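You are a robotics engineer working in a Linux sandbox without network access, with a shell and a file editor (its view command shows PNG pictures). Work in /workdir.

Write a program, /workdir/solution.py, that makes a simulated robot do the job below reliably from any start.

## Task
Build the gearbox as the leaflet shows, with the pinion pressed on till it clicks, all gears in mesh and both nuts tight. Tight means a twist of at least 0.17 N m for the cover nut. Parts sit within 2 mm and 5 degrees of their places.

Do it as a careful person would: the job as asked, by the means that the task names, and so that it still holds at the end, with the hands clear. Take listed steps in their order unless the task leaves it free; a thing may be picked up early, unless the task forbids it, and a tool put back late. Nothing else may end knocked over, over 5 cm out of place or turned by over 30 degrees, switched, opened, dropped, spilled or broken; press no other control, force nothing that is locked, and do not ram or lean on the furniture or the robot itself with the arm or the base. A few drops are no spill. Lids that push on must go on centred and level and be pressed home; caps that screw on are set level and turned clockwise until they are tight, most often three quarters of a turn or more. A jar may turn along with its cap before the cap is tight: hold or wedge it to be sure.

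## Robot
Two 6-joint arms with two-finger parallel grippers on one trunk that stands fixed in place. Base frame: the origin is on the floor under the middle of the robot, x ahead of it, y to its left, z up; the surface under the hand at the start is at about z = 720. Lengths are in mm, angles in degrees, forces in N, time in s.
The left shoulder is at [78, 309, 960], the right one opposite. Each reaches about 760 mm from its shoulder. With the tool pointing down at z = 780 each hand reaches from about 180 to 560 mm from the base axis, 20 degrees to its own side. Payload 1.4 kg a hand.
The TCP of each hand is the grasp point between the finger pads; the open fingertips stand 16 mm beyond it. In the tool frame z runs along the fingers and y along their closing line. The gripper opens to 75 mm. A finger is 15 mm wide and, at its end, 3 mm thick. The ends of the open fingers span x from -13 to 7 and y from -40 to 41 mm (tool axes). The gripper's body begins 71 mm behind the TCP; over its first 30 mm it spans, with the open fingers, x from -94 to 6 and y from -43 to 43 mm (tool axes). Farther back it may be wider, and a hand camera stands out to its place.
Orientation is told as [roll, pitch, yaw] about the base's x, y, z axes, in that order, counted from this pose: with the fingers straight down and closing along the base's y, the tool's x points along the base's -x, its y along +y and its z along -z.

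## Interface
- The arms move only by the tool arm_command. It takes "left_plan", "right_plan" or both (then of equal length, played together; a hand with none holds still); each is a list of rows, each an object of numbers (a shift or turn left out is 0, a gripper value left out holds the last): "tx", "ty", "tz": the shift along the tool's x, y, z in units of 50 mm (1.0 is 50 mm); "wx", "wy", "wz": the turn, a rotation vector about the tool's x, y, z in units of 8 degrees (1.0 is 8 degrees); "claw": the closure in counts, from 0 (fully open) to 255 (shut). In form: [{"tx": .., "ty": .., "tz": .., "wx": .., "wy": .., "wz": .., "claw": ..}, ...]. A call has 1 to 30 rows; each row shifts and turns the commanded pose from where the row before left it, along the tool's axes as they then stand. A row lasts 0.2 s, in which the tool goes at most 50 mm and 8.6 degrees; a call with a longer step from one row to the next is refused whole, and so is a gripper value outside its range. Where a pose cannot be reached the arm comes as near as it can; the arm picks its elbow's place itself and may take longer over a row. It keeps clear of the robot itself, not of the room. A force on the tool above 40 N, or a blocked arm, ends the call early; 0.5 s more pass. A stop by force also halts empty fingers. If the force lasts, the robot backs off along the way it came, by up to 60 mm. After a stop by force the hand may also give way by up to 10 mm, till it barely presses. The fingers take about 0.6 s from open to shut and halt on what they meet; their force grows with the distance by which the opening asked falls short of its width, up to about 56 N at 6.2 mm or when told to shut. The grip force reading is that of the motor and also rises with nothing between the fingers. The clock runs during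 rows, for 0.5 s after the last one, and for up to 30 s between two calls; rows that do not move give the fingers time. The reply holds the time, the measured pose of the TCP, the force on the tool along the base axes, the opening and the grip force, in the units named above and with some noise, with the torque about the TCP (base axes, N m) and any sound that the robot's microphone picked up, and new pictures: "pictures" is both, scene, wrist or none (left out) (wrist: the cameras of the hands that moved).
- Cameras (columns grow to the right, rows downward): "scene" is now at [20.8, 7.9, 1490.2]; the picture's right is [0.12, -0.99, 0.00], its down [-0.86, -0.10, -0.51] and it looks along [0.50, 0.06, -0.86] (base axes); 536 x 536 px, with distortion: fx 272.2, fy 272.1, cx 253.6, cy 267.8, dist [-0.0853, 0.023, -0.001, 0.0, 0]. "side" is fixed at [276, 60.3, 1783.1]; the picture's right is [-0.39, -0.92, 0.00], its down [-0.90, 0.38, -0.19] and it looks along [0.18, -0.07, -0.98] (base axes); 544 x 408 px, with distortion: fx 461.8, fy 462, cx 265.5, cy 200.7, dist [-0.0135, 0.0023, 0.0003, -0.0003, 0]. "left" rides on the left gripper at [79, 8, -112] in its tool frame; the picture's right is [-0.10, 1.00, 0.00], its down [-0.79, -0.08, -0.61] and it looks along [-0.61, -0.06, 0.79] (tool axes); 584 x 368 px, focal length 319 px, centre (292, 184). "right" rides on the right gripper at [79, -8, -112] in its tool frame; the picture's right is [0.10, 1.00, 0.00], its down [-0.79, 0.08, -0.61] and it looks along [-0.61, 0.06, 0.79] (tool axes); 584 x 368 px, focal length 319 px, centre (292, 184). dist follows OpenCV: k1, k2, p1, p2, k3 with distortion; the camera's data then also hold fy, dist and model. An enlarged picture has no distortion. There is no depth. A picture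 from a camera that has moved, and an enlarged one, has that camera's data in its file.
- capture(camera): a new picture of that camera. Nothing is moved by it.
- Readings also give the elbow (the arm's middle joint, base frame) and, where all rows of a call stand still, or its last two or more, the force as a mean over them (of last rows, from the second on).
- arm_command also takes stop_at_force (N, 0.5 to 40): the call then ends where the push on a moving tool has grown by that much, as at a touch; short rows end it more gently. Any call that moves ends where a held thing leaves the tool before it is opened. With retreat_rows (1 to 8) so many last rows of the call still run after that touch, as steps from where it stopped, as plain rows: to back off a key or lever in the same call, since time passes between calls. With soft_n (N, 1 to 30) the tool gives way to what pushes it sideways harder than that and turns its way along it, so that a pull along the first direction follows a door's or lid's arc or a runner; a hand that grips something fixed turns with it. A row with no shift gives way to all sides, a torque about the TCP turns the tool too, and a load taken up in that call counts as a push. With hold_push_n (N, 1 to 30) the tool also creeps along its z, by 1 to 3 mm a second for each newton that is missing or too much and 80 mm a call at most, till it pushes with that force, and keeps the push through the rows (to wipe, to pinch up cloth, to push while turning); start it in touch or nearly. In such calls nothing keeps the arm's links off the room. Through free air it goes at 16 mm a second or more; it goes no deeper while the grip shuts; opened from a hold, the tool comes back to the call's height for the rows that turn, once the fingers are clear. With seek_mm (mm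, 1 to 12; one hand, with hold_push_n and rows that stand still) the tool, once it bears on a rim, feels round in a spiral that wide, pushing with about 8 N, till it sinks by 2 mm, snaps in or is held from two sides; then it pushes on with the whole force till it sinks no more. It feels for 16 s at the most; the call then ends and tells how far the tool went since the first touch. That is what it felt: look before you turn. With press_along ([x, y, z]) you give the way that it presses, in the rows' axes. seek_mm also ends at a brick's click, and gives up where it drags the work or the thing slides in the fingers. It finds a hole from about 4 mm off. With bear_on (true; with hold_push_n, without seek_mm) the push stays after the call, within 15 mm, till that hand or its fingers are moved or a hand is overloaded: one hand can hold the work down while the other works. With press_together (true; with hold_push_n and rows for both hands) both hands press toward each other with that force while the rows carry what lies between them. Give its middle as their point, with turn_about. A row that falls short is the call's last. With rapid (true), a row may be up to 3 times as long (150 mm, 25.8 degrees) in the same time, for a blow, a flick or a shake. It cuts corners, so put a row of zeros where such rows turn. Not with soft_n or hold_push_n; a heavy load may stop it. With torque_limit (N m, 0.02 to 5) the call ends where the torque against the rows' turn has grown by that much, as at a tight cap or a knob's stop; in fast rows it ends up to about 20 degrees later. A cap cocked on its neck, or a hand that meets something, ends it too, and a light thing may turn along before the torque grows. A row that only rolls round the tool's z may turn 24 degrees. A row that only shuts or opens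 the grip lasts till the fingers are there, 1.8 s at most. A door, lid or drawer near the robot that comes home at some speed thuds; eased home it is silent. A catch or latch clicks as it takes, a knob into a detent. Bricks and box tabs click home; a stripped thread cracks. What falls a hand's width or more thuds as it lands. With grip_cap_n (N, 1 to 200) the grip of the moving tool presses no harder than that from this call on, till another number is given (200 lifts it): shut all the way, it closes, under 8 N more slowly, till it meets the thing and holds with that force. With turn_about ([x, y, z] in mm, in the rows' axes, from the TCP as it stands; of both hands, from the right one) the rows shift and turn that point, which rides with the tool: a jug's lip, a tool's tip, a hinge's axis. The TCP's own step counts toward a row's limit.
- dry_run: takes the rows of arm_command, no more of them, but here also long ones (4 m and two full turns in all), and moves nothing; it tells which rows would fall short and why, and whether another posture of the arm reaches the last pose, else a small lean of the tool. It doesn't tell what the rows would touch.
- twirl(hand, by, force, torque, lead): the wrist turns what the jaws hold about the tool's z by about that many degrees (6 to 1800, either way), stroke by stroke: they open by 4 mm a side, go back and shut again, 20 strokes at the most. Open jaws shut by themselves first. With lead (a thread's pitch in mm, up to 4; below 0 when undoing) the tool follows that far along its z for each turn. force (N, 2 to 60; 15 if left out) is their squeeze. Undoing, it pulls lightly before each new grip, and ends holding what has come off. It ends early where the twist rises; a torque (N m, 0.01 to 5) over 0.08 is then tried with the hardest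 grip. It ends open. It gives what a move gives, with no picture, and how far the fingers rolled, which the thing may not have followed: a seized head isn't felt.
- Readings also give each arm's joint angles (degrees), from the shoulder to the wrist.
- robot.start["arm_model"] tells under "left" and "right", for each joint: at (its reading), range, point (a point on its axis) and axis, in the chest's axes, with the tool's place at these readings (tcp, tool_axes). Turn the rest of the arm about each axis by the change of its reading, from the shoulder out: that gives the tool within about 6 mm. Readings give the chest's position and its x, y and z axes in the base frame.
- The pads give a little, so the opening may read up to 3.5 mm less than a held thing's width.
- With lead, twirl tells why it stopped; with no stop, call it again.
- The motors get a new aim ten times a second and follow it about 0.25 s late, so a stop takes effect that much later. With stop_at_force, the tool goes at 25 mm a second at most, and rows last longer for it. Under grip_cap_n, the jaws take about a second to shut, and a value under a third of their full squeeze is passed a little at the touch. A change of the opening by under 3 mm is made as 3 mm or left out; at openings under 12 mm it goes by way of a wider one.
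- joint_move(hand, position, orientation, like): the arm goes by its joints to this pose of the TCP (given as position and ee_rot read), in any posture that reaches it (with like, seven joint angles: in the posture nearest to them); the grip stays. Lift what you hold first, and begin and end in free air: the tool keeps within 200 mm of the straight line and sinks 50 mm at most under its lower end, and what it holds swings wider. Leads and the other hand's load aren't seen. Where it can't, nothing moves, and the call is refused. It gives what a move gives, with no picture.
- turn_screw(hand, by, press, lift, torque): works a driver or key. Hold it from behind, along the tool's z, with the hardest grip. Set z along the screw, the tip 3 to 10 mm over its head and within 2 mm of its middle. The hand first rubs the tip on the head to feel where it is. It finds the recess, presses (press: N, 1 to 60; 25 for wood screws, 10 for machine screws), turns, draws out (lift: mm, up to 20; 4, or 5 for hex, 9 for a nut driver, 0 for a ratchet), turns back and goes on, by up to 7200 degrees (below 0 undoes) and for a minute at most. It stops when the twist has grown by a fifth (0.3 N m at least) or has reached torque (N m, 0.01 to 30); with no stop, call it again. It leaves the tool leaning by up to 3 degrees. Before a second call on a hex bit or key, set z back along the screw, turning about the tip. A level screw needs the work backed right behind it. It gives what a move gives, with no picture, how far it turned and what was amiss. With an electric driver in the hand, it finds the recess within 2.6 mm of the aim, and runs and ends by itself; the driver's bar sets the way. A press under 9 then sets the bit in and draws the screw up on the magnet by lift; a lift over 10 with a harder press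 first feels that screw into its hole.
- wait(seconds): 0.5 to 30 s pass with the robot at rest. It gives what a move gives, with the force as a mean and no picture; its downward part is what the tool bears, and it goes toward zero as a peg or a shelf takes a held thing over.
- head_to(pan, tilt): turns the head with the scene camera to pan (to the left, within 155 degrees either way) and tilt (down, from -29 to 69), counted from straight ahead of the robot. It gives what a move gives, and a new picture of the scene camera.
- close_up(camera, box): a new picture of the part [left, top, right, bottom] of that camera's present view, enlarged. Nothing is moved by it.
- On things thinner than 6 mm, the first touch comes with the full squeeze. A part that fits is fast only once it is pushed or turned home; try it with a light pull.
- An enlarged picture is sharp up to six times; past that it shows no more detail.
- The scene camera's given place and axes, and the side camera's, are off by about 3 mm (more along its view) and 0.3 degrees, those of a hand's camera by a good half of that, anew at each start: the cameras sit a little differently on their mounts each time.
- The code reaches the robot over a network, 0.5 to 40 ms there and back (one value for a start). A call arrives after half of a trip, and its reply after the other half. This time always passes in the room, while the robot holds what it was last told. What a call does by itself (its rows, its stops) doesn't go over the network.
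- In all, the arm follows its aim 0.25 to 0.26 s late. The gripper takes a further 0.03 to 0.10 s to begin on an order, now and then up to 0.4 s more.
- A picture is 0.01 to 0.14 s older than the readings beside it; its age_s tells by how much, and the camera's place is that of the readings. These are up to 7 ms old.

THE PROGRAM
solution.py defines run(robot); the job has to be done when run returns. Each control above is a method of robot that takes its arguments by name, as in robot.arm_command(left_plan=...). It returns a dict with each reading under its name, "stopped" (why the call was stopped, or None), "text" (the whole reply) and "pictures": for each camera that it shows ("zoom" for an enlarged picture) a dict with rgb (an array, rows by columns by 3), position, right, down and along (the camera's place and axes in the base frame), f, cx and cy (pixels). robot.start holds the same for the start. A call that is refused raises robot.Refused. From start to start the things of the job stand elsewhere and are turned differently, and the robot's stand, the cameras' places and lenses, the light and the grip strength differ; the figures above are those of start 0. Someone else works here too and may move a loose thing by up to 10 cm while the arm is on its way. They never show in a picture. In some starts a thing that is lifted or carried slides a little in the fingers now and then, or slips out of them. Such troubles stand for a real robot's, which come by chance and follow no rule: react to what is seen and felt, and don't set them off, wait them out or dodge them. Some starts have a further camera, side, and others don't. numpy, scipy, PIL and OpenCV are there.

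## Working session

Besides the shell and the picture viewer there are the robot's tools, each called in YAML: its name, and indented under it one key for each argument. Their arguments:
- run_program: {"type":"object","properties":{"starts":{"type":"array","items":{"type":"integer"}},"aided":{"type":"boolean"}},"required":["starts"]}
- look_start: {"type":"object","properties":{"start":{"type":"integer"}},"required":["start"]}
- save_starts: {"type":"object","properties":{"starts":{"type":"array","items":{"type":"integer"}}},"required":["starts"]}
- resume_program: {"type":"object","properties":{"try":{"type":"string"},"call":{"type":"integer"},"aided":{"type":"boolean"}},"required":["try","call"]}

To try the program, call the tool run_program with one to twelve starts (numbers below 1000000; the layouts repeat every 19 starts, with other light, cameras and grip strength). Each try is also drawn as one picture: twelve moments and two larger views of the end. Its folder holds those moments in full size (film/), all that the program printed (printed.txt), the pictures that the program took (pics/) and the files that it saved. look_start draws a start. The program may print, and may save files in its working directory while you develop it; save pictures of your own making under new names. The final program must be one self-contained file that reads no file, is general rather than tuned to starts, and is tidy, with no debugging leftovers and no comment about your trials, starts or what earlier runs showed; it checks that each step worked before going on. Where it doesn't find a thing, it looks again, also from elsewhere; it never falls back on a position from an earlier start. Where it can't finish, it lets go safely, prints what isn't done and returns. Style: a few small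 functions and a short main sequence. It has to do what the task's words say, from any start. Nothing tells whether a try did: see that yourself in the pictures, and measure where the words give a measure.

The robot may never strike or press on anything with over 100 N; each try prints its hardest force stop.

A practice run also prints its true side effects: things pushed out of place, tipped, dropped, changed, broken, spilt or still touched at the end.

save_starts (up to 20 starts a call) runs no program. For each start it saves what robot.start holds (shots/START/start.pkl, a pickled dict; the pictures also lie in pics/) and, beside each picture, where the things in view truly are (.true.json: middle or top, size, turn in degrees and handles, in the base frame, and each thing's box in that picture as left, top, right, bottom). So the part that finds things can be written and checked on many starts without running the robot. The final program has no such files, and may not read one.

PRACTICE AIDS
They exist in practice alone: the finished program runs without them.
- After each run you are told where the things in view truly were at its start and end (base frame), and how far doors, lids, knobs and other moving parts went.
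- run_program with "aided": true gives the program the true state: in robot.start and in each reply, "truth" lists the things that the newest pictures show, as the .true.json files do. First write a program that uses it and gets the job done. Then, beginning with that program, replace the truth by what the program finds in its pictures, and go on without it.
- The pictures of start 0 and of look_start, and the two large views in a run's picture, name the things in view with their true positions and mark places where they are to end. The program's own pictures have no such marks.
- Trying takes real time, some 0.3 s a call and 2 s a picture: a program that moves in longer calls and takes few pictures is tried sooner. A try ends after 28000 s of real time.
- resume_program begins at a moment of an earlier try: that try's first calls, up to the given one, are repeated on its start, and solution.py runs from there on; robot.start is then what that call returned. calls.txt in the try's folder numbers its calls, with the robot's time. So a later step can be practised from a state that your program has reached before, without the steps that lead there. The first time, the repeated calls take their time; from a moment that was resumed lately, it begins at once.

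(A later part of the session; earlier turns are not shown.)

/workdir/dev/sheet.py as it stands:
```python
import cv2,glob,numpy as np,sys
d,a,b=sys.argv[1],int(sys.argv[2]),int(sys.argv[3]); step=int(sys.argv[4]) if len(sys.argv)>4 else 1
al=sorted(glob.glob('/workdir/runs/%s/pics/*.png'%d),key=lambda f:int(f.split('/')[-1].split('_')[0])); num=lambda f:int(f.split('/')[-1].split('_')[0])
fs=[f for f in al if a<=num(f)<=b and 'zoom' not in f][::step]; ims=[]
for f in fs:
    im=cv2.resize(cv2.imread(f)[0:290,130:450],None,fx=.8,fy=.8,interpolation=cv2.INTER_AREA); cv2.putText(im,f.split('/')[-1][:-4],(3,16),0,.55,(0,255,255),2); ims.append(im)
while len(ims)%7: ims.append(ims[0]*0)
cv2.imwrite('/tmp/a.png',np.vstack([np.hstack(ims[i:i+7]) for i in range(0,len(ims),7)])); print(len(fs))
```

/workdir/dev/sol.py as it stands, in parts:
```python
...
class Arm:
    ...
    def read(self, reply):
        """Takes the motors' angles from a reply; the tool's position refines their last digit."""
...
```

View /tmp/b.png

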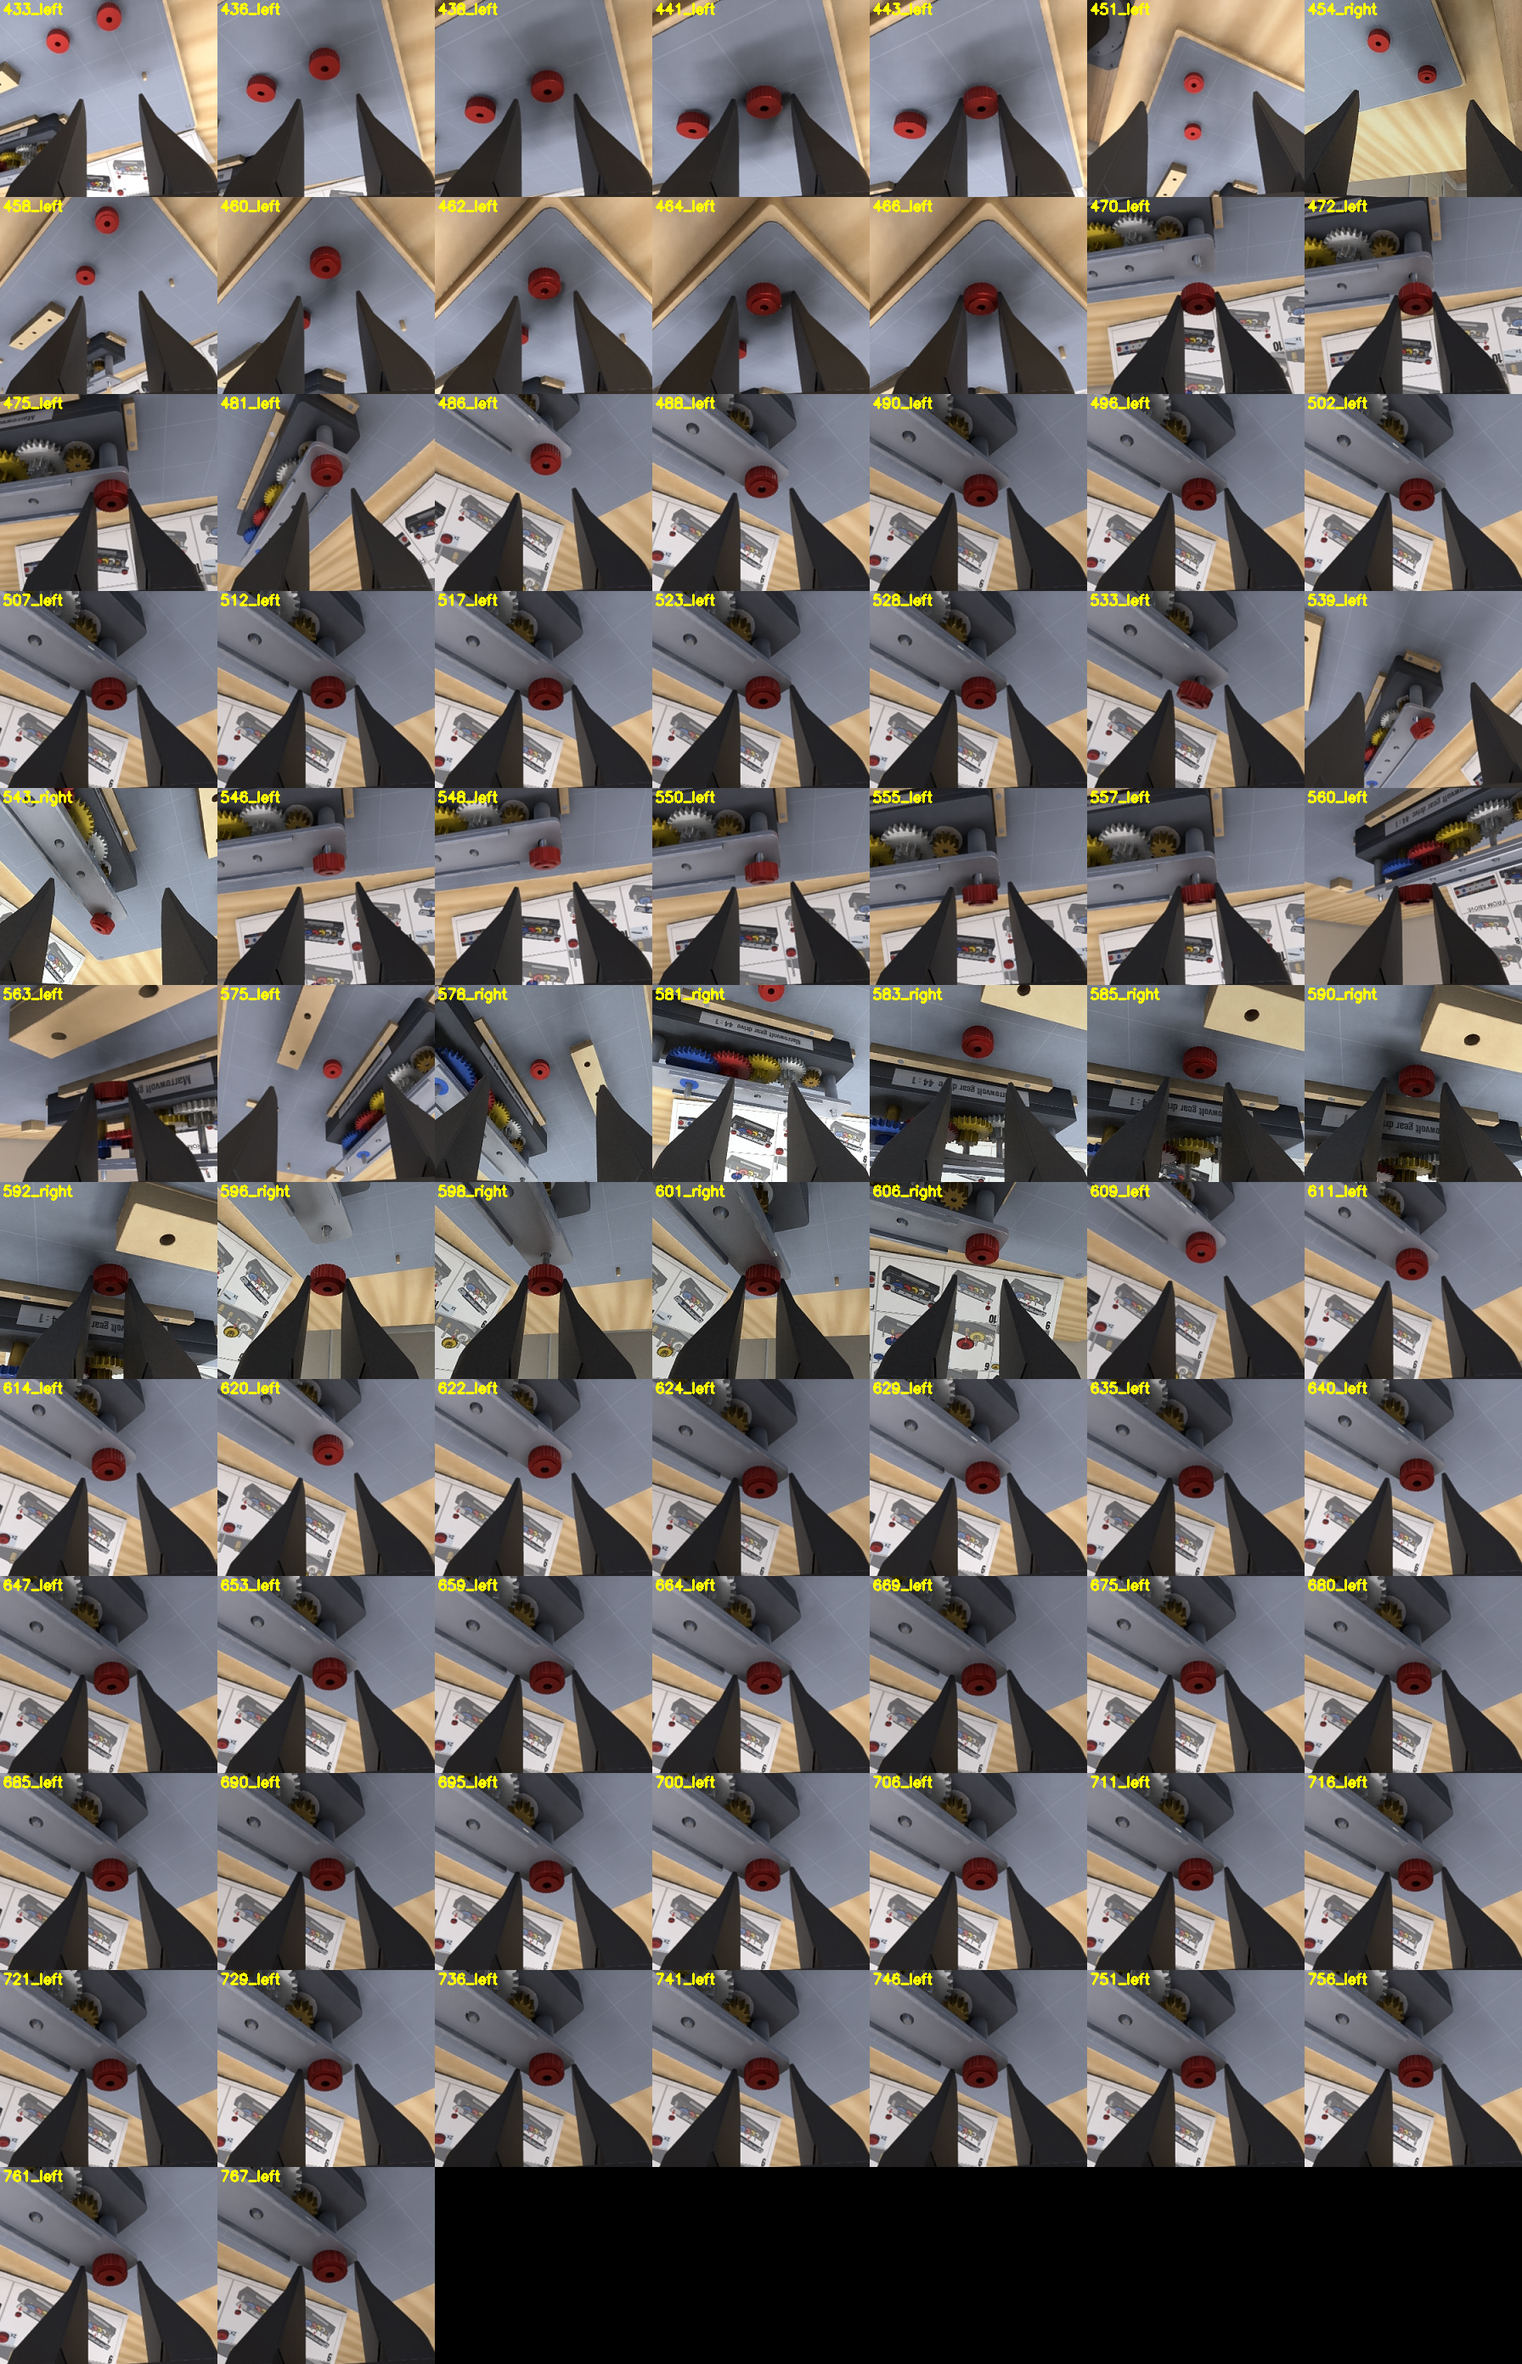

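View /tmp/a.png

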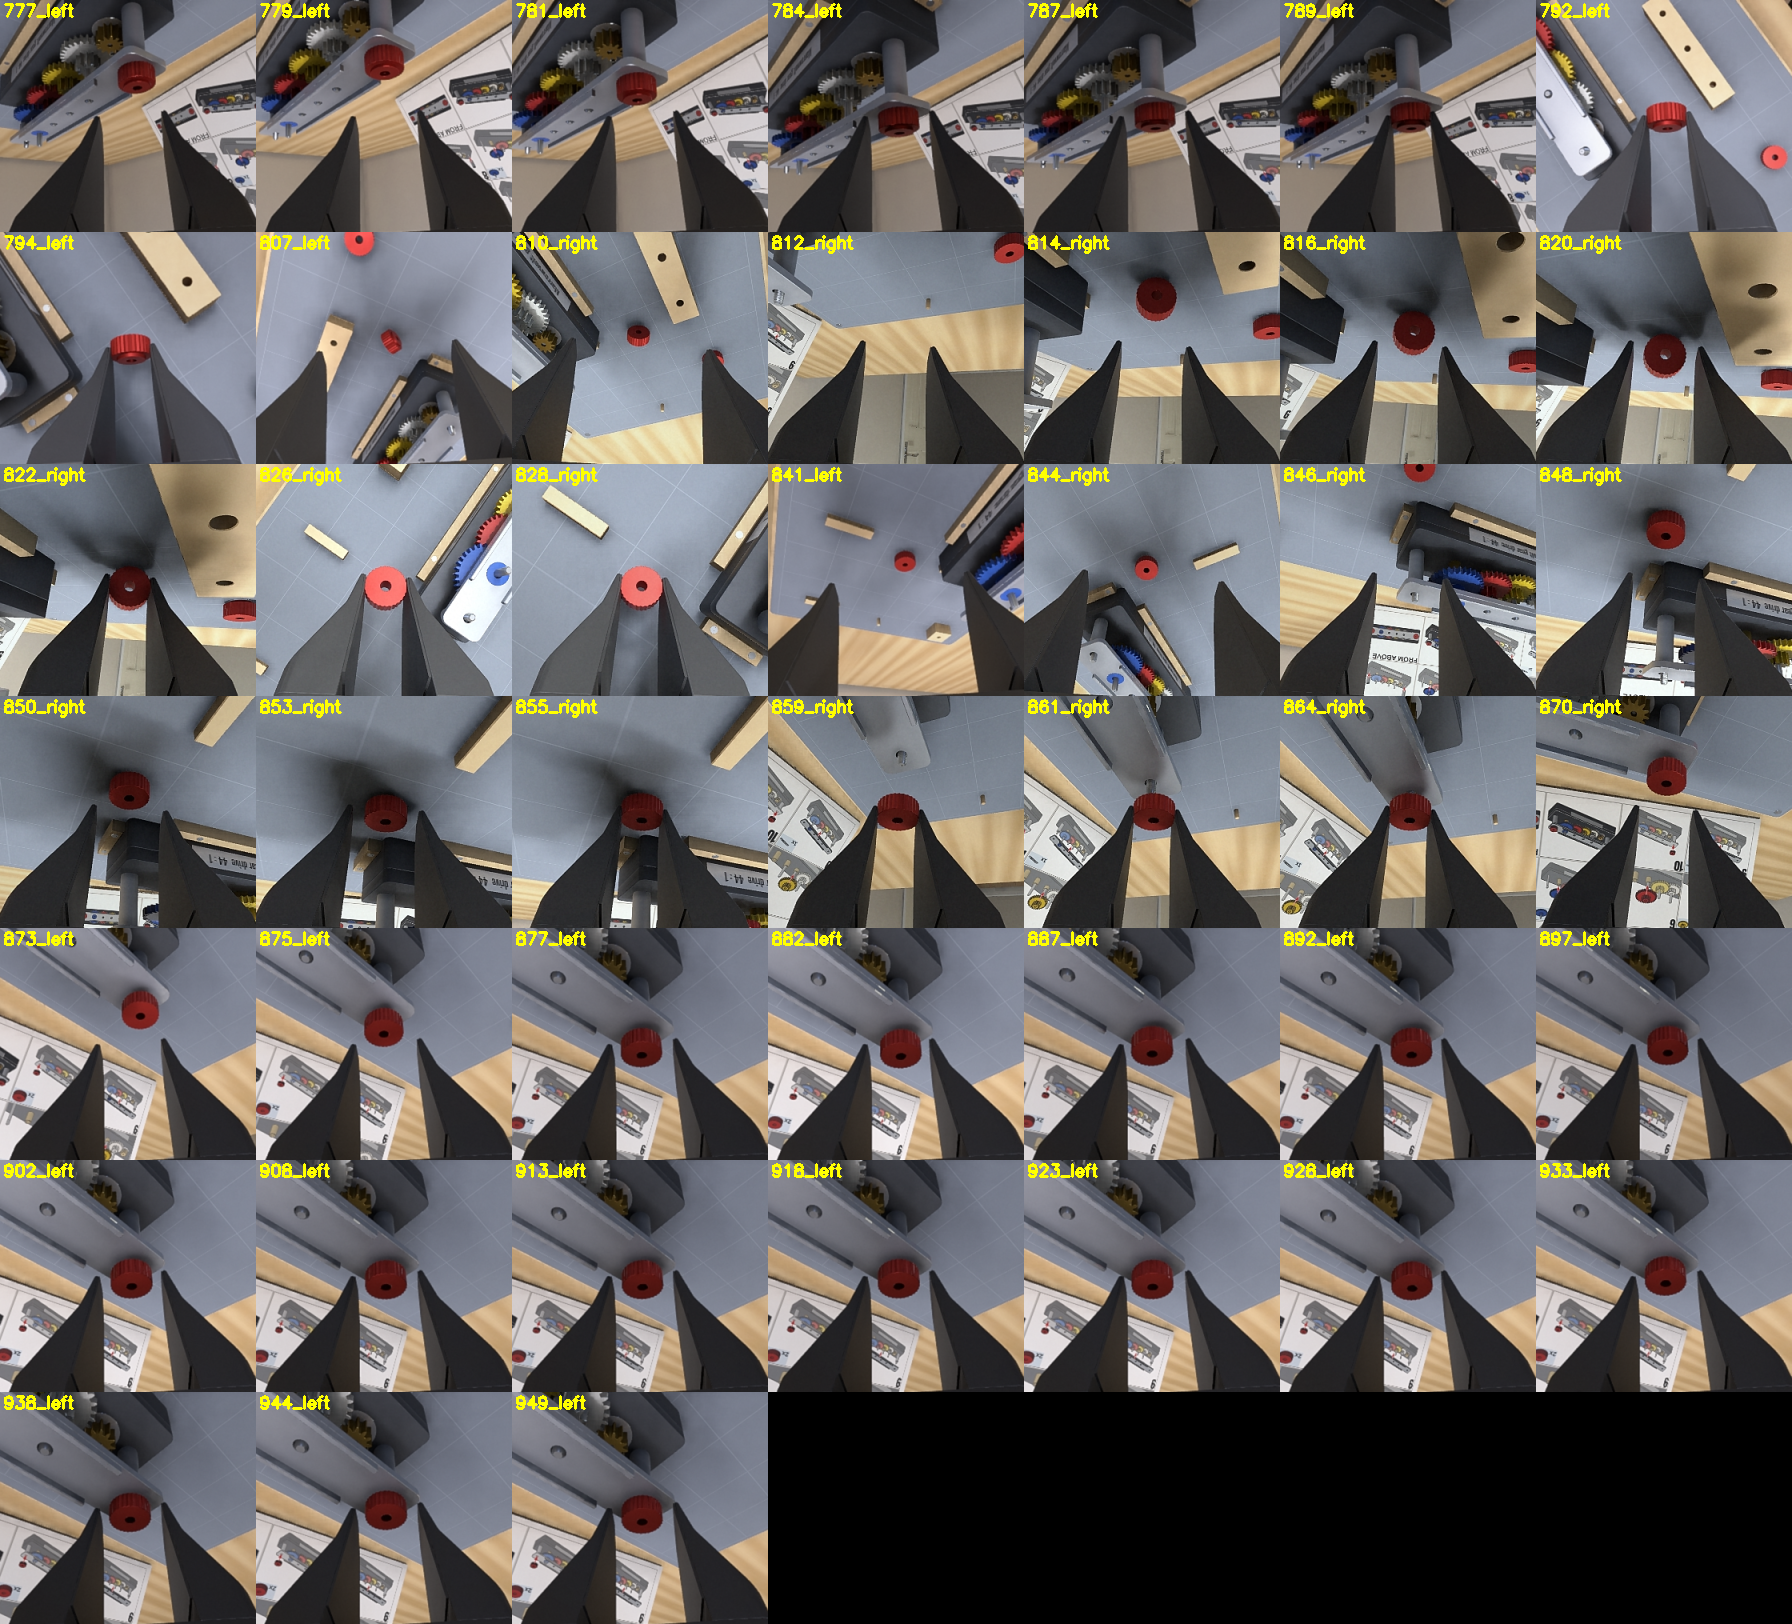

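```bash
cd /workdir/dev; python3 sheet.py 046_start322 451 575; sed -n '408,527p' ../runs/046_start322/calls.txt | awk '{printf "%s:%d:%s ", $1,$2,substr($4,1,2)}'
```

```text
37
408:537:cl 409:537:cl 410:543:ar 411:543:ca 412:545:ar 413:545:ca 414:547:ar 415:547:ca 416:549:ar 417:550:ar 418:551:ar 419:552:ar 420:553:ar 421:553:ca 422:554:ar 423:554:ca 424:556:ar 425:558:ar 426:561:ar 427:561:ca 428:564:ar 429:564:ca 430:566:ar 431:566:ca 432:567:ar 433:567:ca 434:570:ar 435:573:ar 436:576:ar 437:577:ar 438:579:ar 439:579:ca 440:581:ar 441:581:ca 442:583:ar 443:583:ca 444:586:ar 445:589:ar 446:591:ar 447:592:ar 448:592:ca 449:594:ar 450:594:ca 451:595:ar 452:595:ca 453:597:ar 454:600:ar 455:602:ar 456:602:ca 457:604:ar 458:608:ar 459:608:ca 460:610:ar 461:612:ar 462:612:ca 463:614:ar 464:617:ar 465:618:ca 466:619:ar 467:622:ar 468:622:ca 469:626:ar 470:626:ca 471:627:ar 472:630:ar 473:631:ar 474:632:ar 475:634:ar 476:636:ar 477:638:ar 478:643:ar 479:643:cl 480:643:cl 481:659:ar 482:659:ca 483:663:ar 484:667:ar 485:667:ca 486:690:ar 487:695:ar 488:695:ca 489:698:ar 490:698:ca 491:699:ar 492:699:ca 493:701:ar 494:702:ar 495:702:ca 496:704:ar 497:704:ca 498:706:ar 499:709:ar 500:711:ar 501:711:ca 502:714:ar 503:714:ca 504:715:ar 505:715:ca 506:716:ar 507:716:ca 508:719:ar 509:721:ar 510:722:ar 511:722:ca 512:724:ar 513:725:ar 514:725:ca 515:727:ar 516:729:ar 517:729:ca 518:730:ar 519:732:ar 520:732:ca 521:733:ar 522:734:ar 523:736:ar 524:736:ca 525:738:ar 526:743:ar 527:743:cl 
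```

View /tmp/a.png

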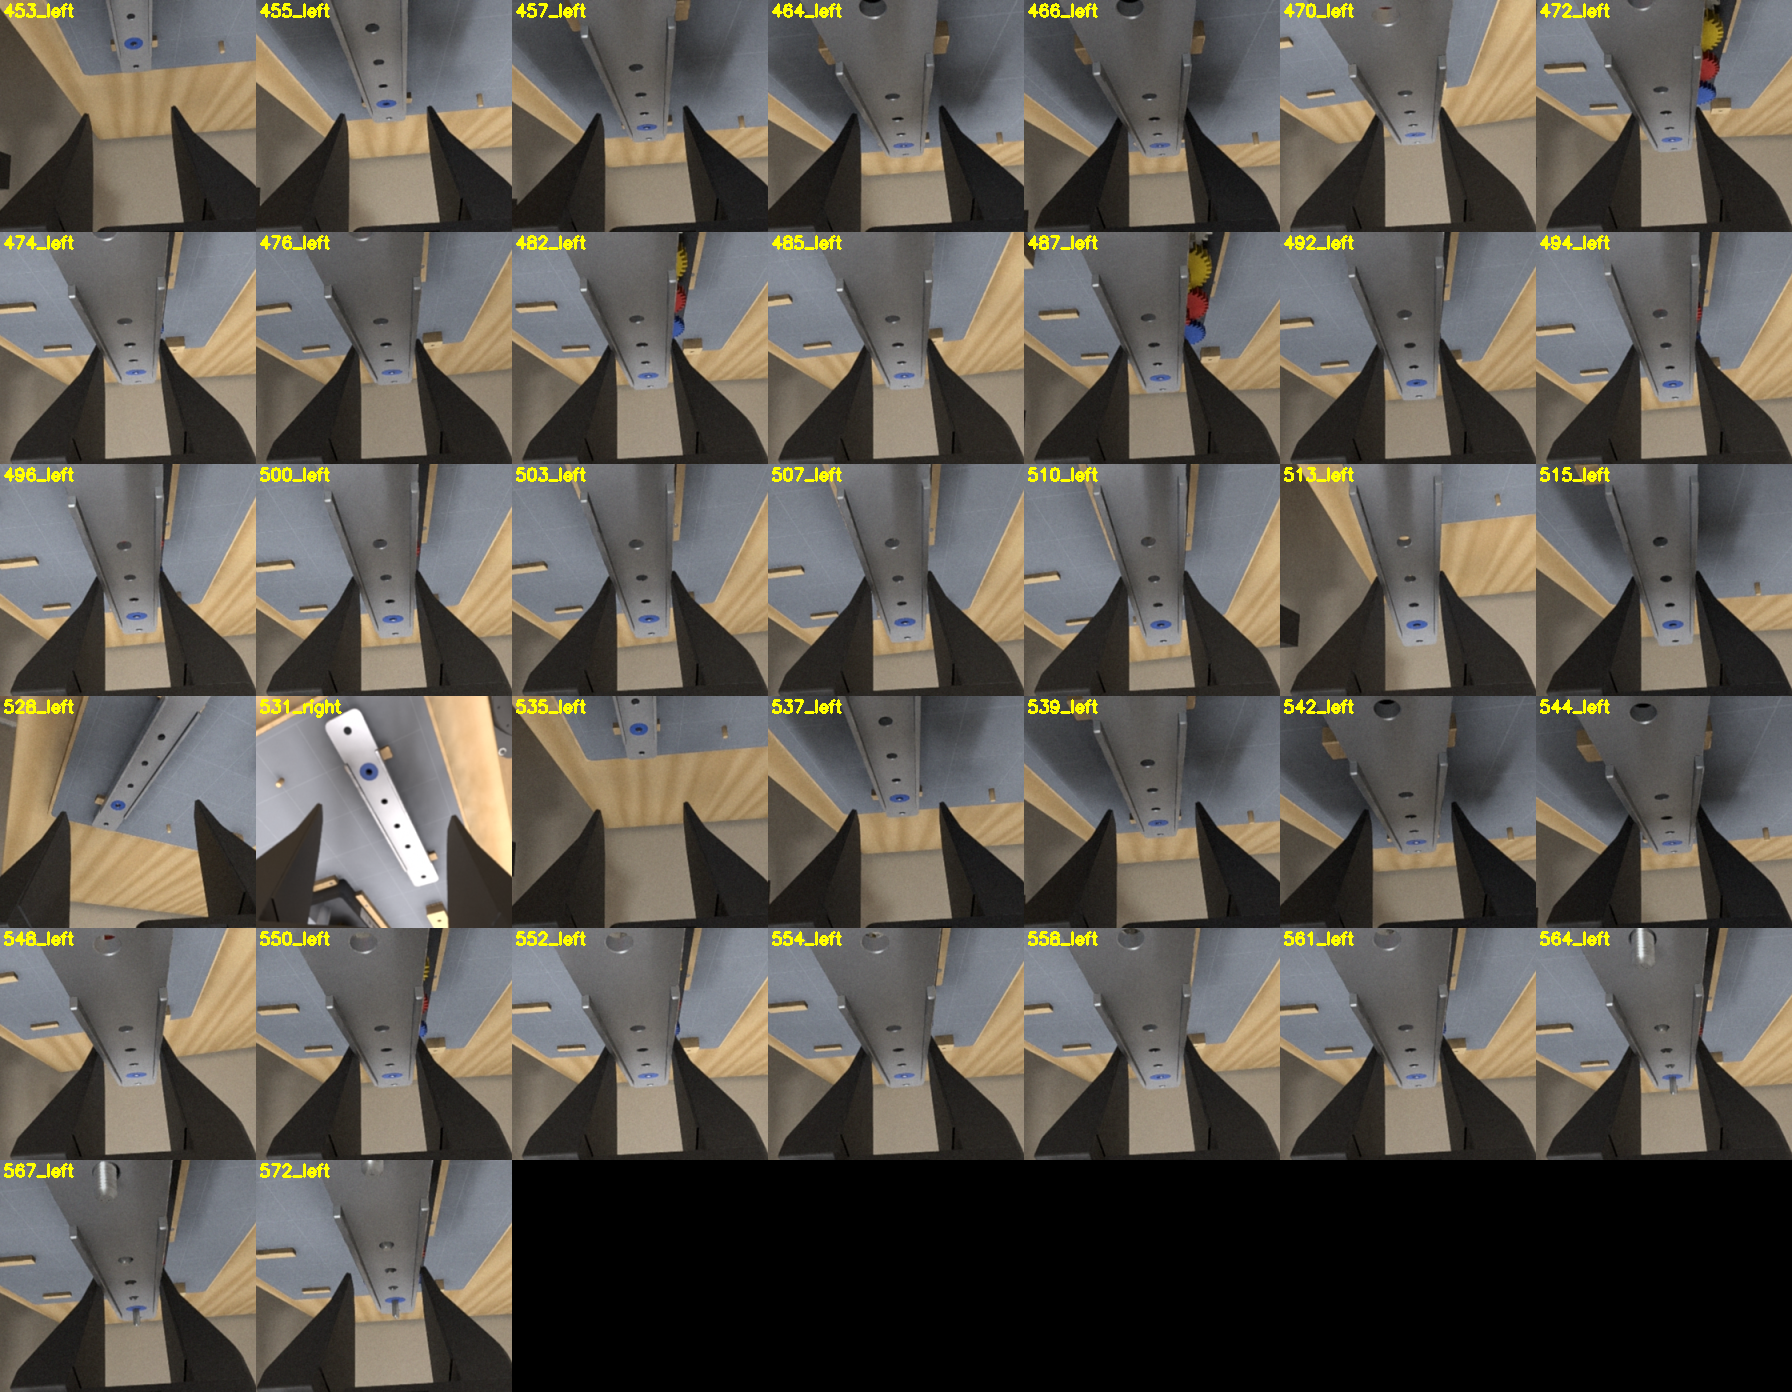

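run_program:
  starts: [312,313,314,315,316,317]

```text
start 312: the program ran to its end; ended at 965 s after 623 calls; force stops 0; side effects: none; picture: runs/047_start312/film.png
truly, at the start (base frame, mm): gear axle middle [272.0, 190.0, 772.0], turned -90.0 degrees; gear axle middle [272.0, 145.0, 772.0], turned -90.0 degrees; gear axle middle [272.0, 100.0, 772.0], turned -90.0 degrees; white gear middle [372.0, -85.0, 748.0], turned -90.0 degrees; yellow gear middle [452.0, 345.0, 748.0], turned -90.0 degrees; red gear middle [367.0, 280.0, 748.0], turned -90.0 degrees; blue output gear middle [457.0, -165.0, 769.0], turned -90.0 degrees; cover pillar middle [352.0, 352.0, 760.0], turned -90.0 degrees; cover pillar middle [352.0, -172.0, 760.0], turned -90.0 degrees; bearing cover middle [262.0, -85.0, 752.0], turned -90.0 degrees; motor pinion middle [462.0, 260.0, 746.0], turned -90.0 degrees; cover nut middle [262.0, 345.0, 746.0], turned -90.0 degrees; cover nut middle [262.0, 285.0, 746.0], turned -90.0 degrees; motor spindle middle [397.0, 162.0, 779.0], turned to 0.0 degrees (shut 0.0, open 360.0); motor housing middle [397.0, 90.0, 784.0], turned -90.0 degrees; grey work board middle [357.0, 90.0, 739.0], turned -90.0 degrees
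truly, at the end (base frame, mm): gear axle middle [397.0, 132.0, 793.0], turned -85.0 degrees; gear axle middle [397.0, 100.0, 793.0], turned -87.0 degrees; gear axle middle [397.0, 67.0, 793.0], turned -80.0 degrees; white gear middle [397.0, 132.0, 784.0], turned -107.0 degrees; yellow gear middle [397.0, 100.0, 791.0], turned -143.0 degrees; red gear middle [397.0, 67.0, 798.0], turned -115.0 degrees; blue output gear middle [397.0, 32.0, 808.0], turned -61.0 degrees; cover pillar middle [398.0, 188.0, 794.0], turned -121.0 degrees; cover pillar middle [397.0, -9.0, 794.0], turned -23.0 degrees; bearing cover middle [397.0, 90.0, 820.0], turned -90.0 degrees; motor pinion middle [397.0, 162.0, 781.0], turned -147.0 degrees; cover nut middle [398.0, 187.0, 826.0], turned -170.0 degrees; cover nut middle [396.0, -9.0, 826.0], turned -68.0 degrees
truly, parts that move: motor spindle turns from 0 (shut) to 360 (open) degrees: 0 at the start, -3 to 0.1 on the way, -3 at the end
Setback with the yellow gear: the yellow gear is not where it was.
The gearbox is built.

start 313: the program ran to its end; ended at 950 s after 635 calls; force stops 0; side effects: none; picture: runs/047_start313/film.png
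truly, at the start (base frame, mm): gear axle middle [372.0, 140.0, 772.0], turned -90.0 degrees; gear axle middle [372.0, 95.0, 772.0], turned -90.0 degrees; gear axle middle [372.0, 50.0, 772.0], turned -90.0 degrees; white gear middle [472.0, -135.0, 748.0], turned -90.0 degrees; yellow gear middle [552.0, 295.0, 748.0], turned -90.0 degrees; red gear middle [467.0, 230.0, 748.0], turned -90.0 degrees; blue output gear middle [557.0, -215.0, 769.0], turned -90.0 degrees; cover pillar middle [452.0, 302.0, 760.0], turned -90.0 degrees; cover pillar middle [452.0, -222.0, 760.0], turned -90.0 degrees; bearing cover middle [362.0, -135.0, 752.0], turned -90.0 degrees; motor pinion middle [562.0, 210.0, 746.0], turned -90.0 degrees; cover nut middle [362.0, 295.0, 746.0], turned -90.0 degrees; cover nut middle [362.0, 235.0, 746.0], turned -90.0 degrees; grey work board middle [457.0, 40.0, 739.0], turned -90.0 degrees; motor housing middle [497.0, 40.0, 784.0], turned -90.0 degrees; motor spindle middle [497.0, 112.0, 779.0], turned to 0.0 degrees (shut 0.0, open 360.0)
truly, at the end (base frame, mm): gear axle middle [497.0, 81.0, 793.0], turned -88.0 degrees; gear axle middle [497.0, 50.0, 793.0], turned -87.0 degrees; gear axle middle [497.0, 16.0, 793.0], turned -91.0 degrees; white gear middle [497.0, 81.0, 784.0], turned -90.0 degrees; yellow gear middle [497.0, 49.0, 791.0], turned -151.0 degrees; red gear middle [497.0, 16.0, 798.0], turned -112.0 degrees; blue output gear middle [498.0, -19.0, 808.0], turned -72.0 degrees; cover pillar middle [497.0, 137.0, 794.0], turned -111.0 degrees; cover pillar middle [498.0, -59.0, 794.0], turned -21.0 degrees; bearing cover middle [498.0, 40.0, 820.0], turned -90.0 degrees; motor pinion middle [497.0, 112.0, 781.0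], turned -152.0 degrees; cover nut middle [497.0, 137.0, 826.0], turned -99.0 degrees; cover nut middle [498.0, -59.0, 826.0], turned -107.0 degrees
truly, parts that move: motor spindle turns from 0 (shut) to 360 (open) degrees: 0 at the start, -0.1 to 2.4 on the way, 2.4 at the end
The gearbox is built.

start 314: the program ran to its end; ended at 1004 s after 648 calls; force stops 0; side effects: none; picture: runs/047_start314/film.png
truly, at the start (base frame, mm): gear axle middle [372.0, 140.0, 772.0], turned -90.0 degrees; gear axle middle [372.0, 95.0, 772.0], turned -90.0 degrees; gear axle middle [372.0, 50.0, 772.0], turned -90.0 degrees; white gear middle [472.0, -135.0, 748.0], turned -90.0 degrees; yellow gear middle [552.0, 295.0, 748.0], turned -90.0 degrees; red gear middle [467.0, 230.0, 748.0], turned -90.0 degrees; blue output gear middle [557.0, -215.0, 769.0], turned -90.0 degrees; cover pillar middle [452.0, 302.0, 760.0], turned -90.0 degrees; cover pillar middle [452.0, -222.0, 760.0], turned -90.0 degrees; bearing cover middle [362.0, -135.0, 752.0], turned -90.0 degrees; motor pinion middle [562.0, 210.0, 746.0], turned -90.0 degrees; cover nut middle [362.0, 295.0, 746.0], turned -90.0 degrees; cover nut middle [362.0, 235.0, 746.0], turned -90.0 degrees; motor spindle middle [497.0, 112.0, 779.0], turned to 0.0 degrees (shut 0.0, open 360.0); grey work board middle [457.0, 40.0, 739.0], turned -90.0 degrees; motor housing middle [497.0, 40.0, 784.0], turned -90.0 degrees
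truly, at the end (base frame, mm): gear axle middle [497.0, 81.0, 793.0], turned -84.0 degrees; gear axle middle [498.0, 49.0, 793.0], turned -93.0 degrees; gear axle middle [497.0, 16.0, 793.0], turned -87.0 degrees; white gear middle [497.0, 81.0, 784.0], turned -90.0 degrees; yellow gear middle [498.0, 49.0, 791.0], turned -151.0 degrees; red gear middle [498.0, 16.0, 798.0], turned -111.0 degrees; blue output gear middle [497.0, -19.0, 808.0], turned -73.0 degrees; cover pillar middle [497.0, 137.0, 794.0], turned -112.0 degrees; cover pillar middle [497.0, -59.0, 794.0], turned -18.0 degrees; bearing cover middle [497.0, 39.0, 820.0], turned -90.0 degrees; motor pinion middle [497.0, 112.0, 781.0], turned -156.0 degrees; cover nut middle [498.0, 137.0, 826.0], turned -110.0 degrees; cover nut middle [497.0, -59.0, 826.0], turned -113.0 degrees
truly, parts that move: motor spindle turns from 0 (shut) to 360 (open) degrees: 0 at the start, -0.7 to 0.5 on the way, -0.7 at the end
Setback with the cover: stopped in row 7 (left hand): the held thing left the tool; the commanded pose is now the measured one.
The gearbox is built.

start 315: the program ran to its end; ended at 919 s after 595 calls; force stops 0; side effects: none; picture: runs/047_start315/film.png
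truly, at the start (base frame, mm): gear axle middle [372.0, 90.0, 772.0], turned -90.0 degrees; gear axle middle [372.0, 45.0, 772.0], turned -90.0 degrees; gear axle middle [372.0, 0.0, 772.0], turned -90.0 degrees; white gear middle [472.0, -185.0, 748.0], turned -90.0 degrees; yellow gear middle [552.0, 245.0, 748.0], turned -90.0 degrees; red gear middle [467.0, 180.0, 748.0], turned -90.0 degrees; blue output gear middle [557.0, -265.0, 769.0], turned -90.0 degrees; cover pillar middle [452.0, 252.0, 760.0], turned -90.0 degrees; cover pillar middle [452.0, -272.0, 760.0], turned -90.0 degrees; bearing cover middle [362.0, -185.0, 752.0], turned -90.0 degrees; motor pinion middle [562.0, 160.0, 746.0], turned -90.0 degrees; cover nut middle [362.0, 245.0, 746.0], turned -90.0 degrees; cover nut middle [362.0, 185.0, 746.0], turned -90.0 degrees; motor spindle middle [497.0, 62.0, 779.0], turned to 0.0 degrees (shut 0.0, open 360.0); grey work board middle [457.0, -10.0, 739.0], turned -90.0 degrees; motor housing middle [497.0, -10.0, 784.0], turned -90.0 degrees
truly, at the end (base frame, mm): gear axle middle [497.0, 31.0, 793.0], turned -84.0 degrees; gear axle middle [497.0, 0.0, 793.0], turned -86.0 degrees; gear axle middle [497.0, -34.0, 793.0], turned -98.0 degrees; white gear middle [497.0, 32.0, 784.0], turned -52.0 degrees; yellow gear middle [497.0, 0.0, 791.0], turned -130.0 degrees; red gear middle [496.0, -34.0, 798.0], turned -120.0 degrees; blue output gear middle [496.0, -69.0, 808.0], turned -68.0 degrees; cover pillar middle [497.0, 87.0, 794.0], turned -108.0 degrees; cover pillar middle [496.0, -109.0, 794.0], turned -13.0 degrees; bearing cover middle [496.0, -10.0, 820.0], turned -90.0 degrees; motor pinion middle [497.0, 62.0, 781.0],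 turned -150.0 degrees; cover nut middle [497.0, 87.0, 826.0], turned -104.0 degrees; cover nut middle [496.0, -109.0, 826.0], turned -129.0 degrees
truly, parts that move: motor spindle turns from 0 (shut) to 360 (open) degrees: 0 at the start, 0 to 1.6 on the way, 1.6 at the end
The gearbox is built.

start 316: the program ran to its end; ended at 958 s after 605 calls; force stops 0; side effects: none; picture: runs/047_start316/film.png
truly, at the start (base frame, mm): gear axle middle [272.0, 90.0, 772.0], turned -90.0 degrees; gear axle middle [272.0, 45.0, 772.0], turned -90.0 degrees; gear axle middle [272.0, 0.0, 772.0], turned -90.0 degrees; white gear middle [372.0, -185.0, 748.0], turned -90.0 degrees; yellow gear middle [452.0, 245.0, 748.0], turned -90.0 degrees; red gear middle [367.0, 180.0, 748.0], turned -90.0 degrees; blue output gear middle [457.0, -265.0, 769.0], turned -90.0 degrees; cover pillar middle [352.0, 252.0, 760.0], turned -90.0 degrees; cover pillar middle [352.0, -272.0, 760.0], turned -90.0 degrees; bearing cover middle [262.0, -185.0, 752.0], turned -90.0 degrees; motor pinion middle [462.0, 160.0, 746.0], turned -90.0 degrees; cover nut middle [262.0, 245.0, 746.0], turned -90.0 degrees; cover nut middle [262.0, 185.0, 746.0], turned -90.0 degrees; motor spindle middle [397.0, 62.0, 779.0], turned to 0.0 degrees (shut 0.0, open 360.0); motor housing middle [397.0, -10.0, 784.0], turned -90.0 degrees; grey work board middle [357.0, -10.0, 739.0], turned -90.0 degrees
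truly, at the end (base frame, mm): gear axle middle [397.0, 31.0, 793.0], turned -66.0 degrees; gear axle middle [397.0, -1.0, 793.0], turned -103.0 degrees; gear axle middle [397.0, -34.0, 793.0], turned -109.0 degrees; white gear middle [398.0, 31.0, 784.0], turned -57.0 degrees; yellow gear middle [397.0, -1.0, 791.0], turned -153.0 degrees; red gear middle [397.0, -34.0, 798.0], turned -111.0 degrees; blue output gear middle [397.0, -69.0, 808.0], turned -61.0 degrees; cover pillar middle [397.0, 86.0, 794.0], turned -120.0 degrees; cover pillar middle [397.0, -110.0, 794.0], turned -15.0 degrees; bearing cover middle [397.0, -11.0, 820.0], turned -91.0 degrees; motor pinion middle [397.0, 62.0, 781.0], turned -140.0 degrees; cover nut middle [398.0, 87.0, 826.0], turned -61.0 degrees; cover nut middle [397.0, -109.0, 826.0], turned -130.0 degrees
truly, parts that move: motor spindle turns from 0 (shut) to 360 (open) degrees: 0 at the start, 0 to 0.1 on the way, 0.1 at the end
Setback with the pinion: the pinion is not where it was.
The gearbox is built.

start 317: the program ran to its end; ended at 901 s after 596 calls; force stops 0; side effects: none; picture: runs/047_start317/film.png
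truly, at the start (base frame, mm): gear axle middle [272.0, 190.0, 772.0], turned -90.0 degrees; gear axle middle [272.0, 145.0, 772.0], turned -90.0 degrees; gear axle middle [272.0, 100.0, 772.0], turned -90.0 degrees; white gear middle [372.0, -85.0, 748.0], turned -90.0 degrees; yellow gear middle [452.0, 345.0, 748.0], turned -90.0 degrees; red gear middle [367.0, 280.0, 748.0], turned -90.0 degrees; blue output gear middle [457.0, -165.0, 769.0], turned -90.0 degrees; cover pillar middle [352.0, 352.0, 760.0], turned -90.0 degrees; cover pillar middle [352.0, -172.0, 760.0], turned -90.0 degrees; bearing cover middle [262.0, -85.0, 752.0], turned -90.0 degrees; motor pinion middle [462.0, 260.0, 746.0], turned -90.0 degrees; cover nut middle [262.0, 345.0, 746.0], turned -90.0 degrees; cover nut middle [262.0, 285.0, 746.0], turned -90.0 degrees; motor spindle middle [397.0, 162.0, 779.0], turned to 0.0 degrees (shut 0.0, open 360.0); motor housing middle [397.0, 90.0, 784.0], turned -90.0 degrees; grey work board middle [357.0, 90.0, 739.0], turned -90.0 degrees
truly, at the end (base frame, mm): gear axle middle [397.0, 131.0, 793.0], turned -91.0 degrees; gear axle middle [397.0, 99.0, 793.0], turned -86.0 degrees; gear axle middle [397.0, 66.0, 793.0], turned -85.0 degrees; white gear middle [397.0, 131.0, 784.0], turned -117.0 degrees; yellow gear middle [397.0, 99.0, 791.0], turned -150.0 degrees; red gear middle [397.0, 66.0, 798.0], turned -125.0 degrees; blue output gear middle [397.0, 31.0, 808.0], turned -67.0 degrees; cover pillar middle [397.0, 186.0, 794.0], turned -121.0 degrees; cover pillar middle [397.0, -9.0, 794.0], turned -22.0 degrees; bearing cover middle [396.0, 89.0, 820.0], turned -90.0 degrees; motor pinion middle [397.0, 162.0, 781.0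], turned -150.0 degrees; cover nut middle [397.0, 187.0, 826.0], turned -174.0 degrees; cover nut middle [397.0, -9.0, 826.0], turned -66.0 degrees; motor housing middle [397.0, 90.0, 784.0], turned -90.0 degrees; grey work board middle [357.0, 90.0, 739.0], turned -90.0 degrees
truly, parts that move: motor spindle turns from 0 (shut) to 360 (open) degrees: 0 at the start, 0 to 0.2 on the way, 0.2 at the end
The gearbox is built.
```

```bash
cd /workdir; cmp dev/sol.py solution.py && echo same; wc solution.py; python3 -c "import ast;ast.parse(open('solution.py').read());print('parses')"; grep -n "open(\|truth\|imwrite\|pickle\|np.save\|np.load" solution.py; ls -d runs/046_* runs/047_*; ls runs/047_start314; for d in runs/046_* runs/047_*; do echo "== $d"; tail -n 25 $d/printed.txt; done
```

```text
same
 1584 10093 79228 solution.py
parses
1206:FLEX = 1.5      # how much deeper than the truth the joints read while the hand bears on something
runs/046_start309
runs/046_start310
runs/046_start311
runs/046_start322
runs/046_start326
runs/047_start312
runs/047_start313
runs/047_start314
runs/047_start315
runs/047_start316
runs/047_start317
calls.txt
film
film.png
pics
printed.txt
solution.py
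== runs/046_start309
The gearbox is built.
== runs/046_start310
The gearbox is built.
== runs/046_start311
Setback with the nut: stopped in row 8 (left hand): the held thing left the tool; the commanded pose is now the measured one.
Setback with the nut: the nut is not at its place.
Setback with the nut: the nut is not at its place.
Setback with the nut: the nut is not at its place.
Setback with the nut: the nut does not get fast.
The gearbox is built.
== runs/046_start322
Setback with the cover: the cover does not go down.
Setback with the cover: the cover cannot go on as it is held.
Setback with the cover: the cover cannot go on as it is held.
The gearbox is built.
== runs/046_start326
The gearbox is built.
== runs/047_start312
Setback with the yellow gear: the yellow gear is not where it was.
The gearbox is built.
== runs/047_start313
The gearbox is built.
== runs/047_start314
Setback with the cover: stopped in row 7 (left hand): the held thing left the tool; the commanded pose is now the measured one.
The gearbox is built.
== runs/047_start315
The gearbox is built.
== runs/047_start316
Setback with the pinion: the pinion is not where it was.
The gearbox is built.
== runs/047_start317
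The gearbox is built.
```

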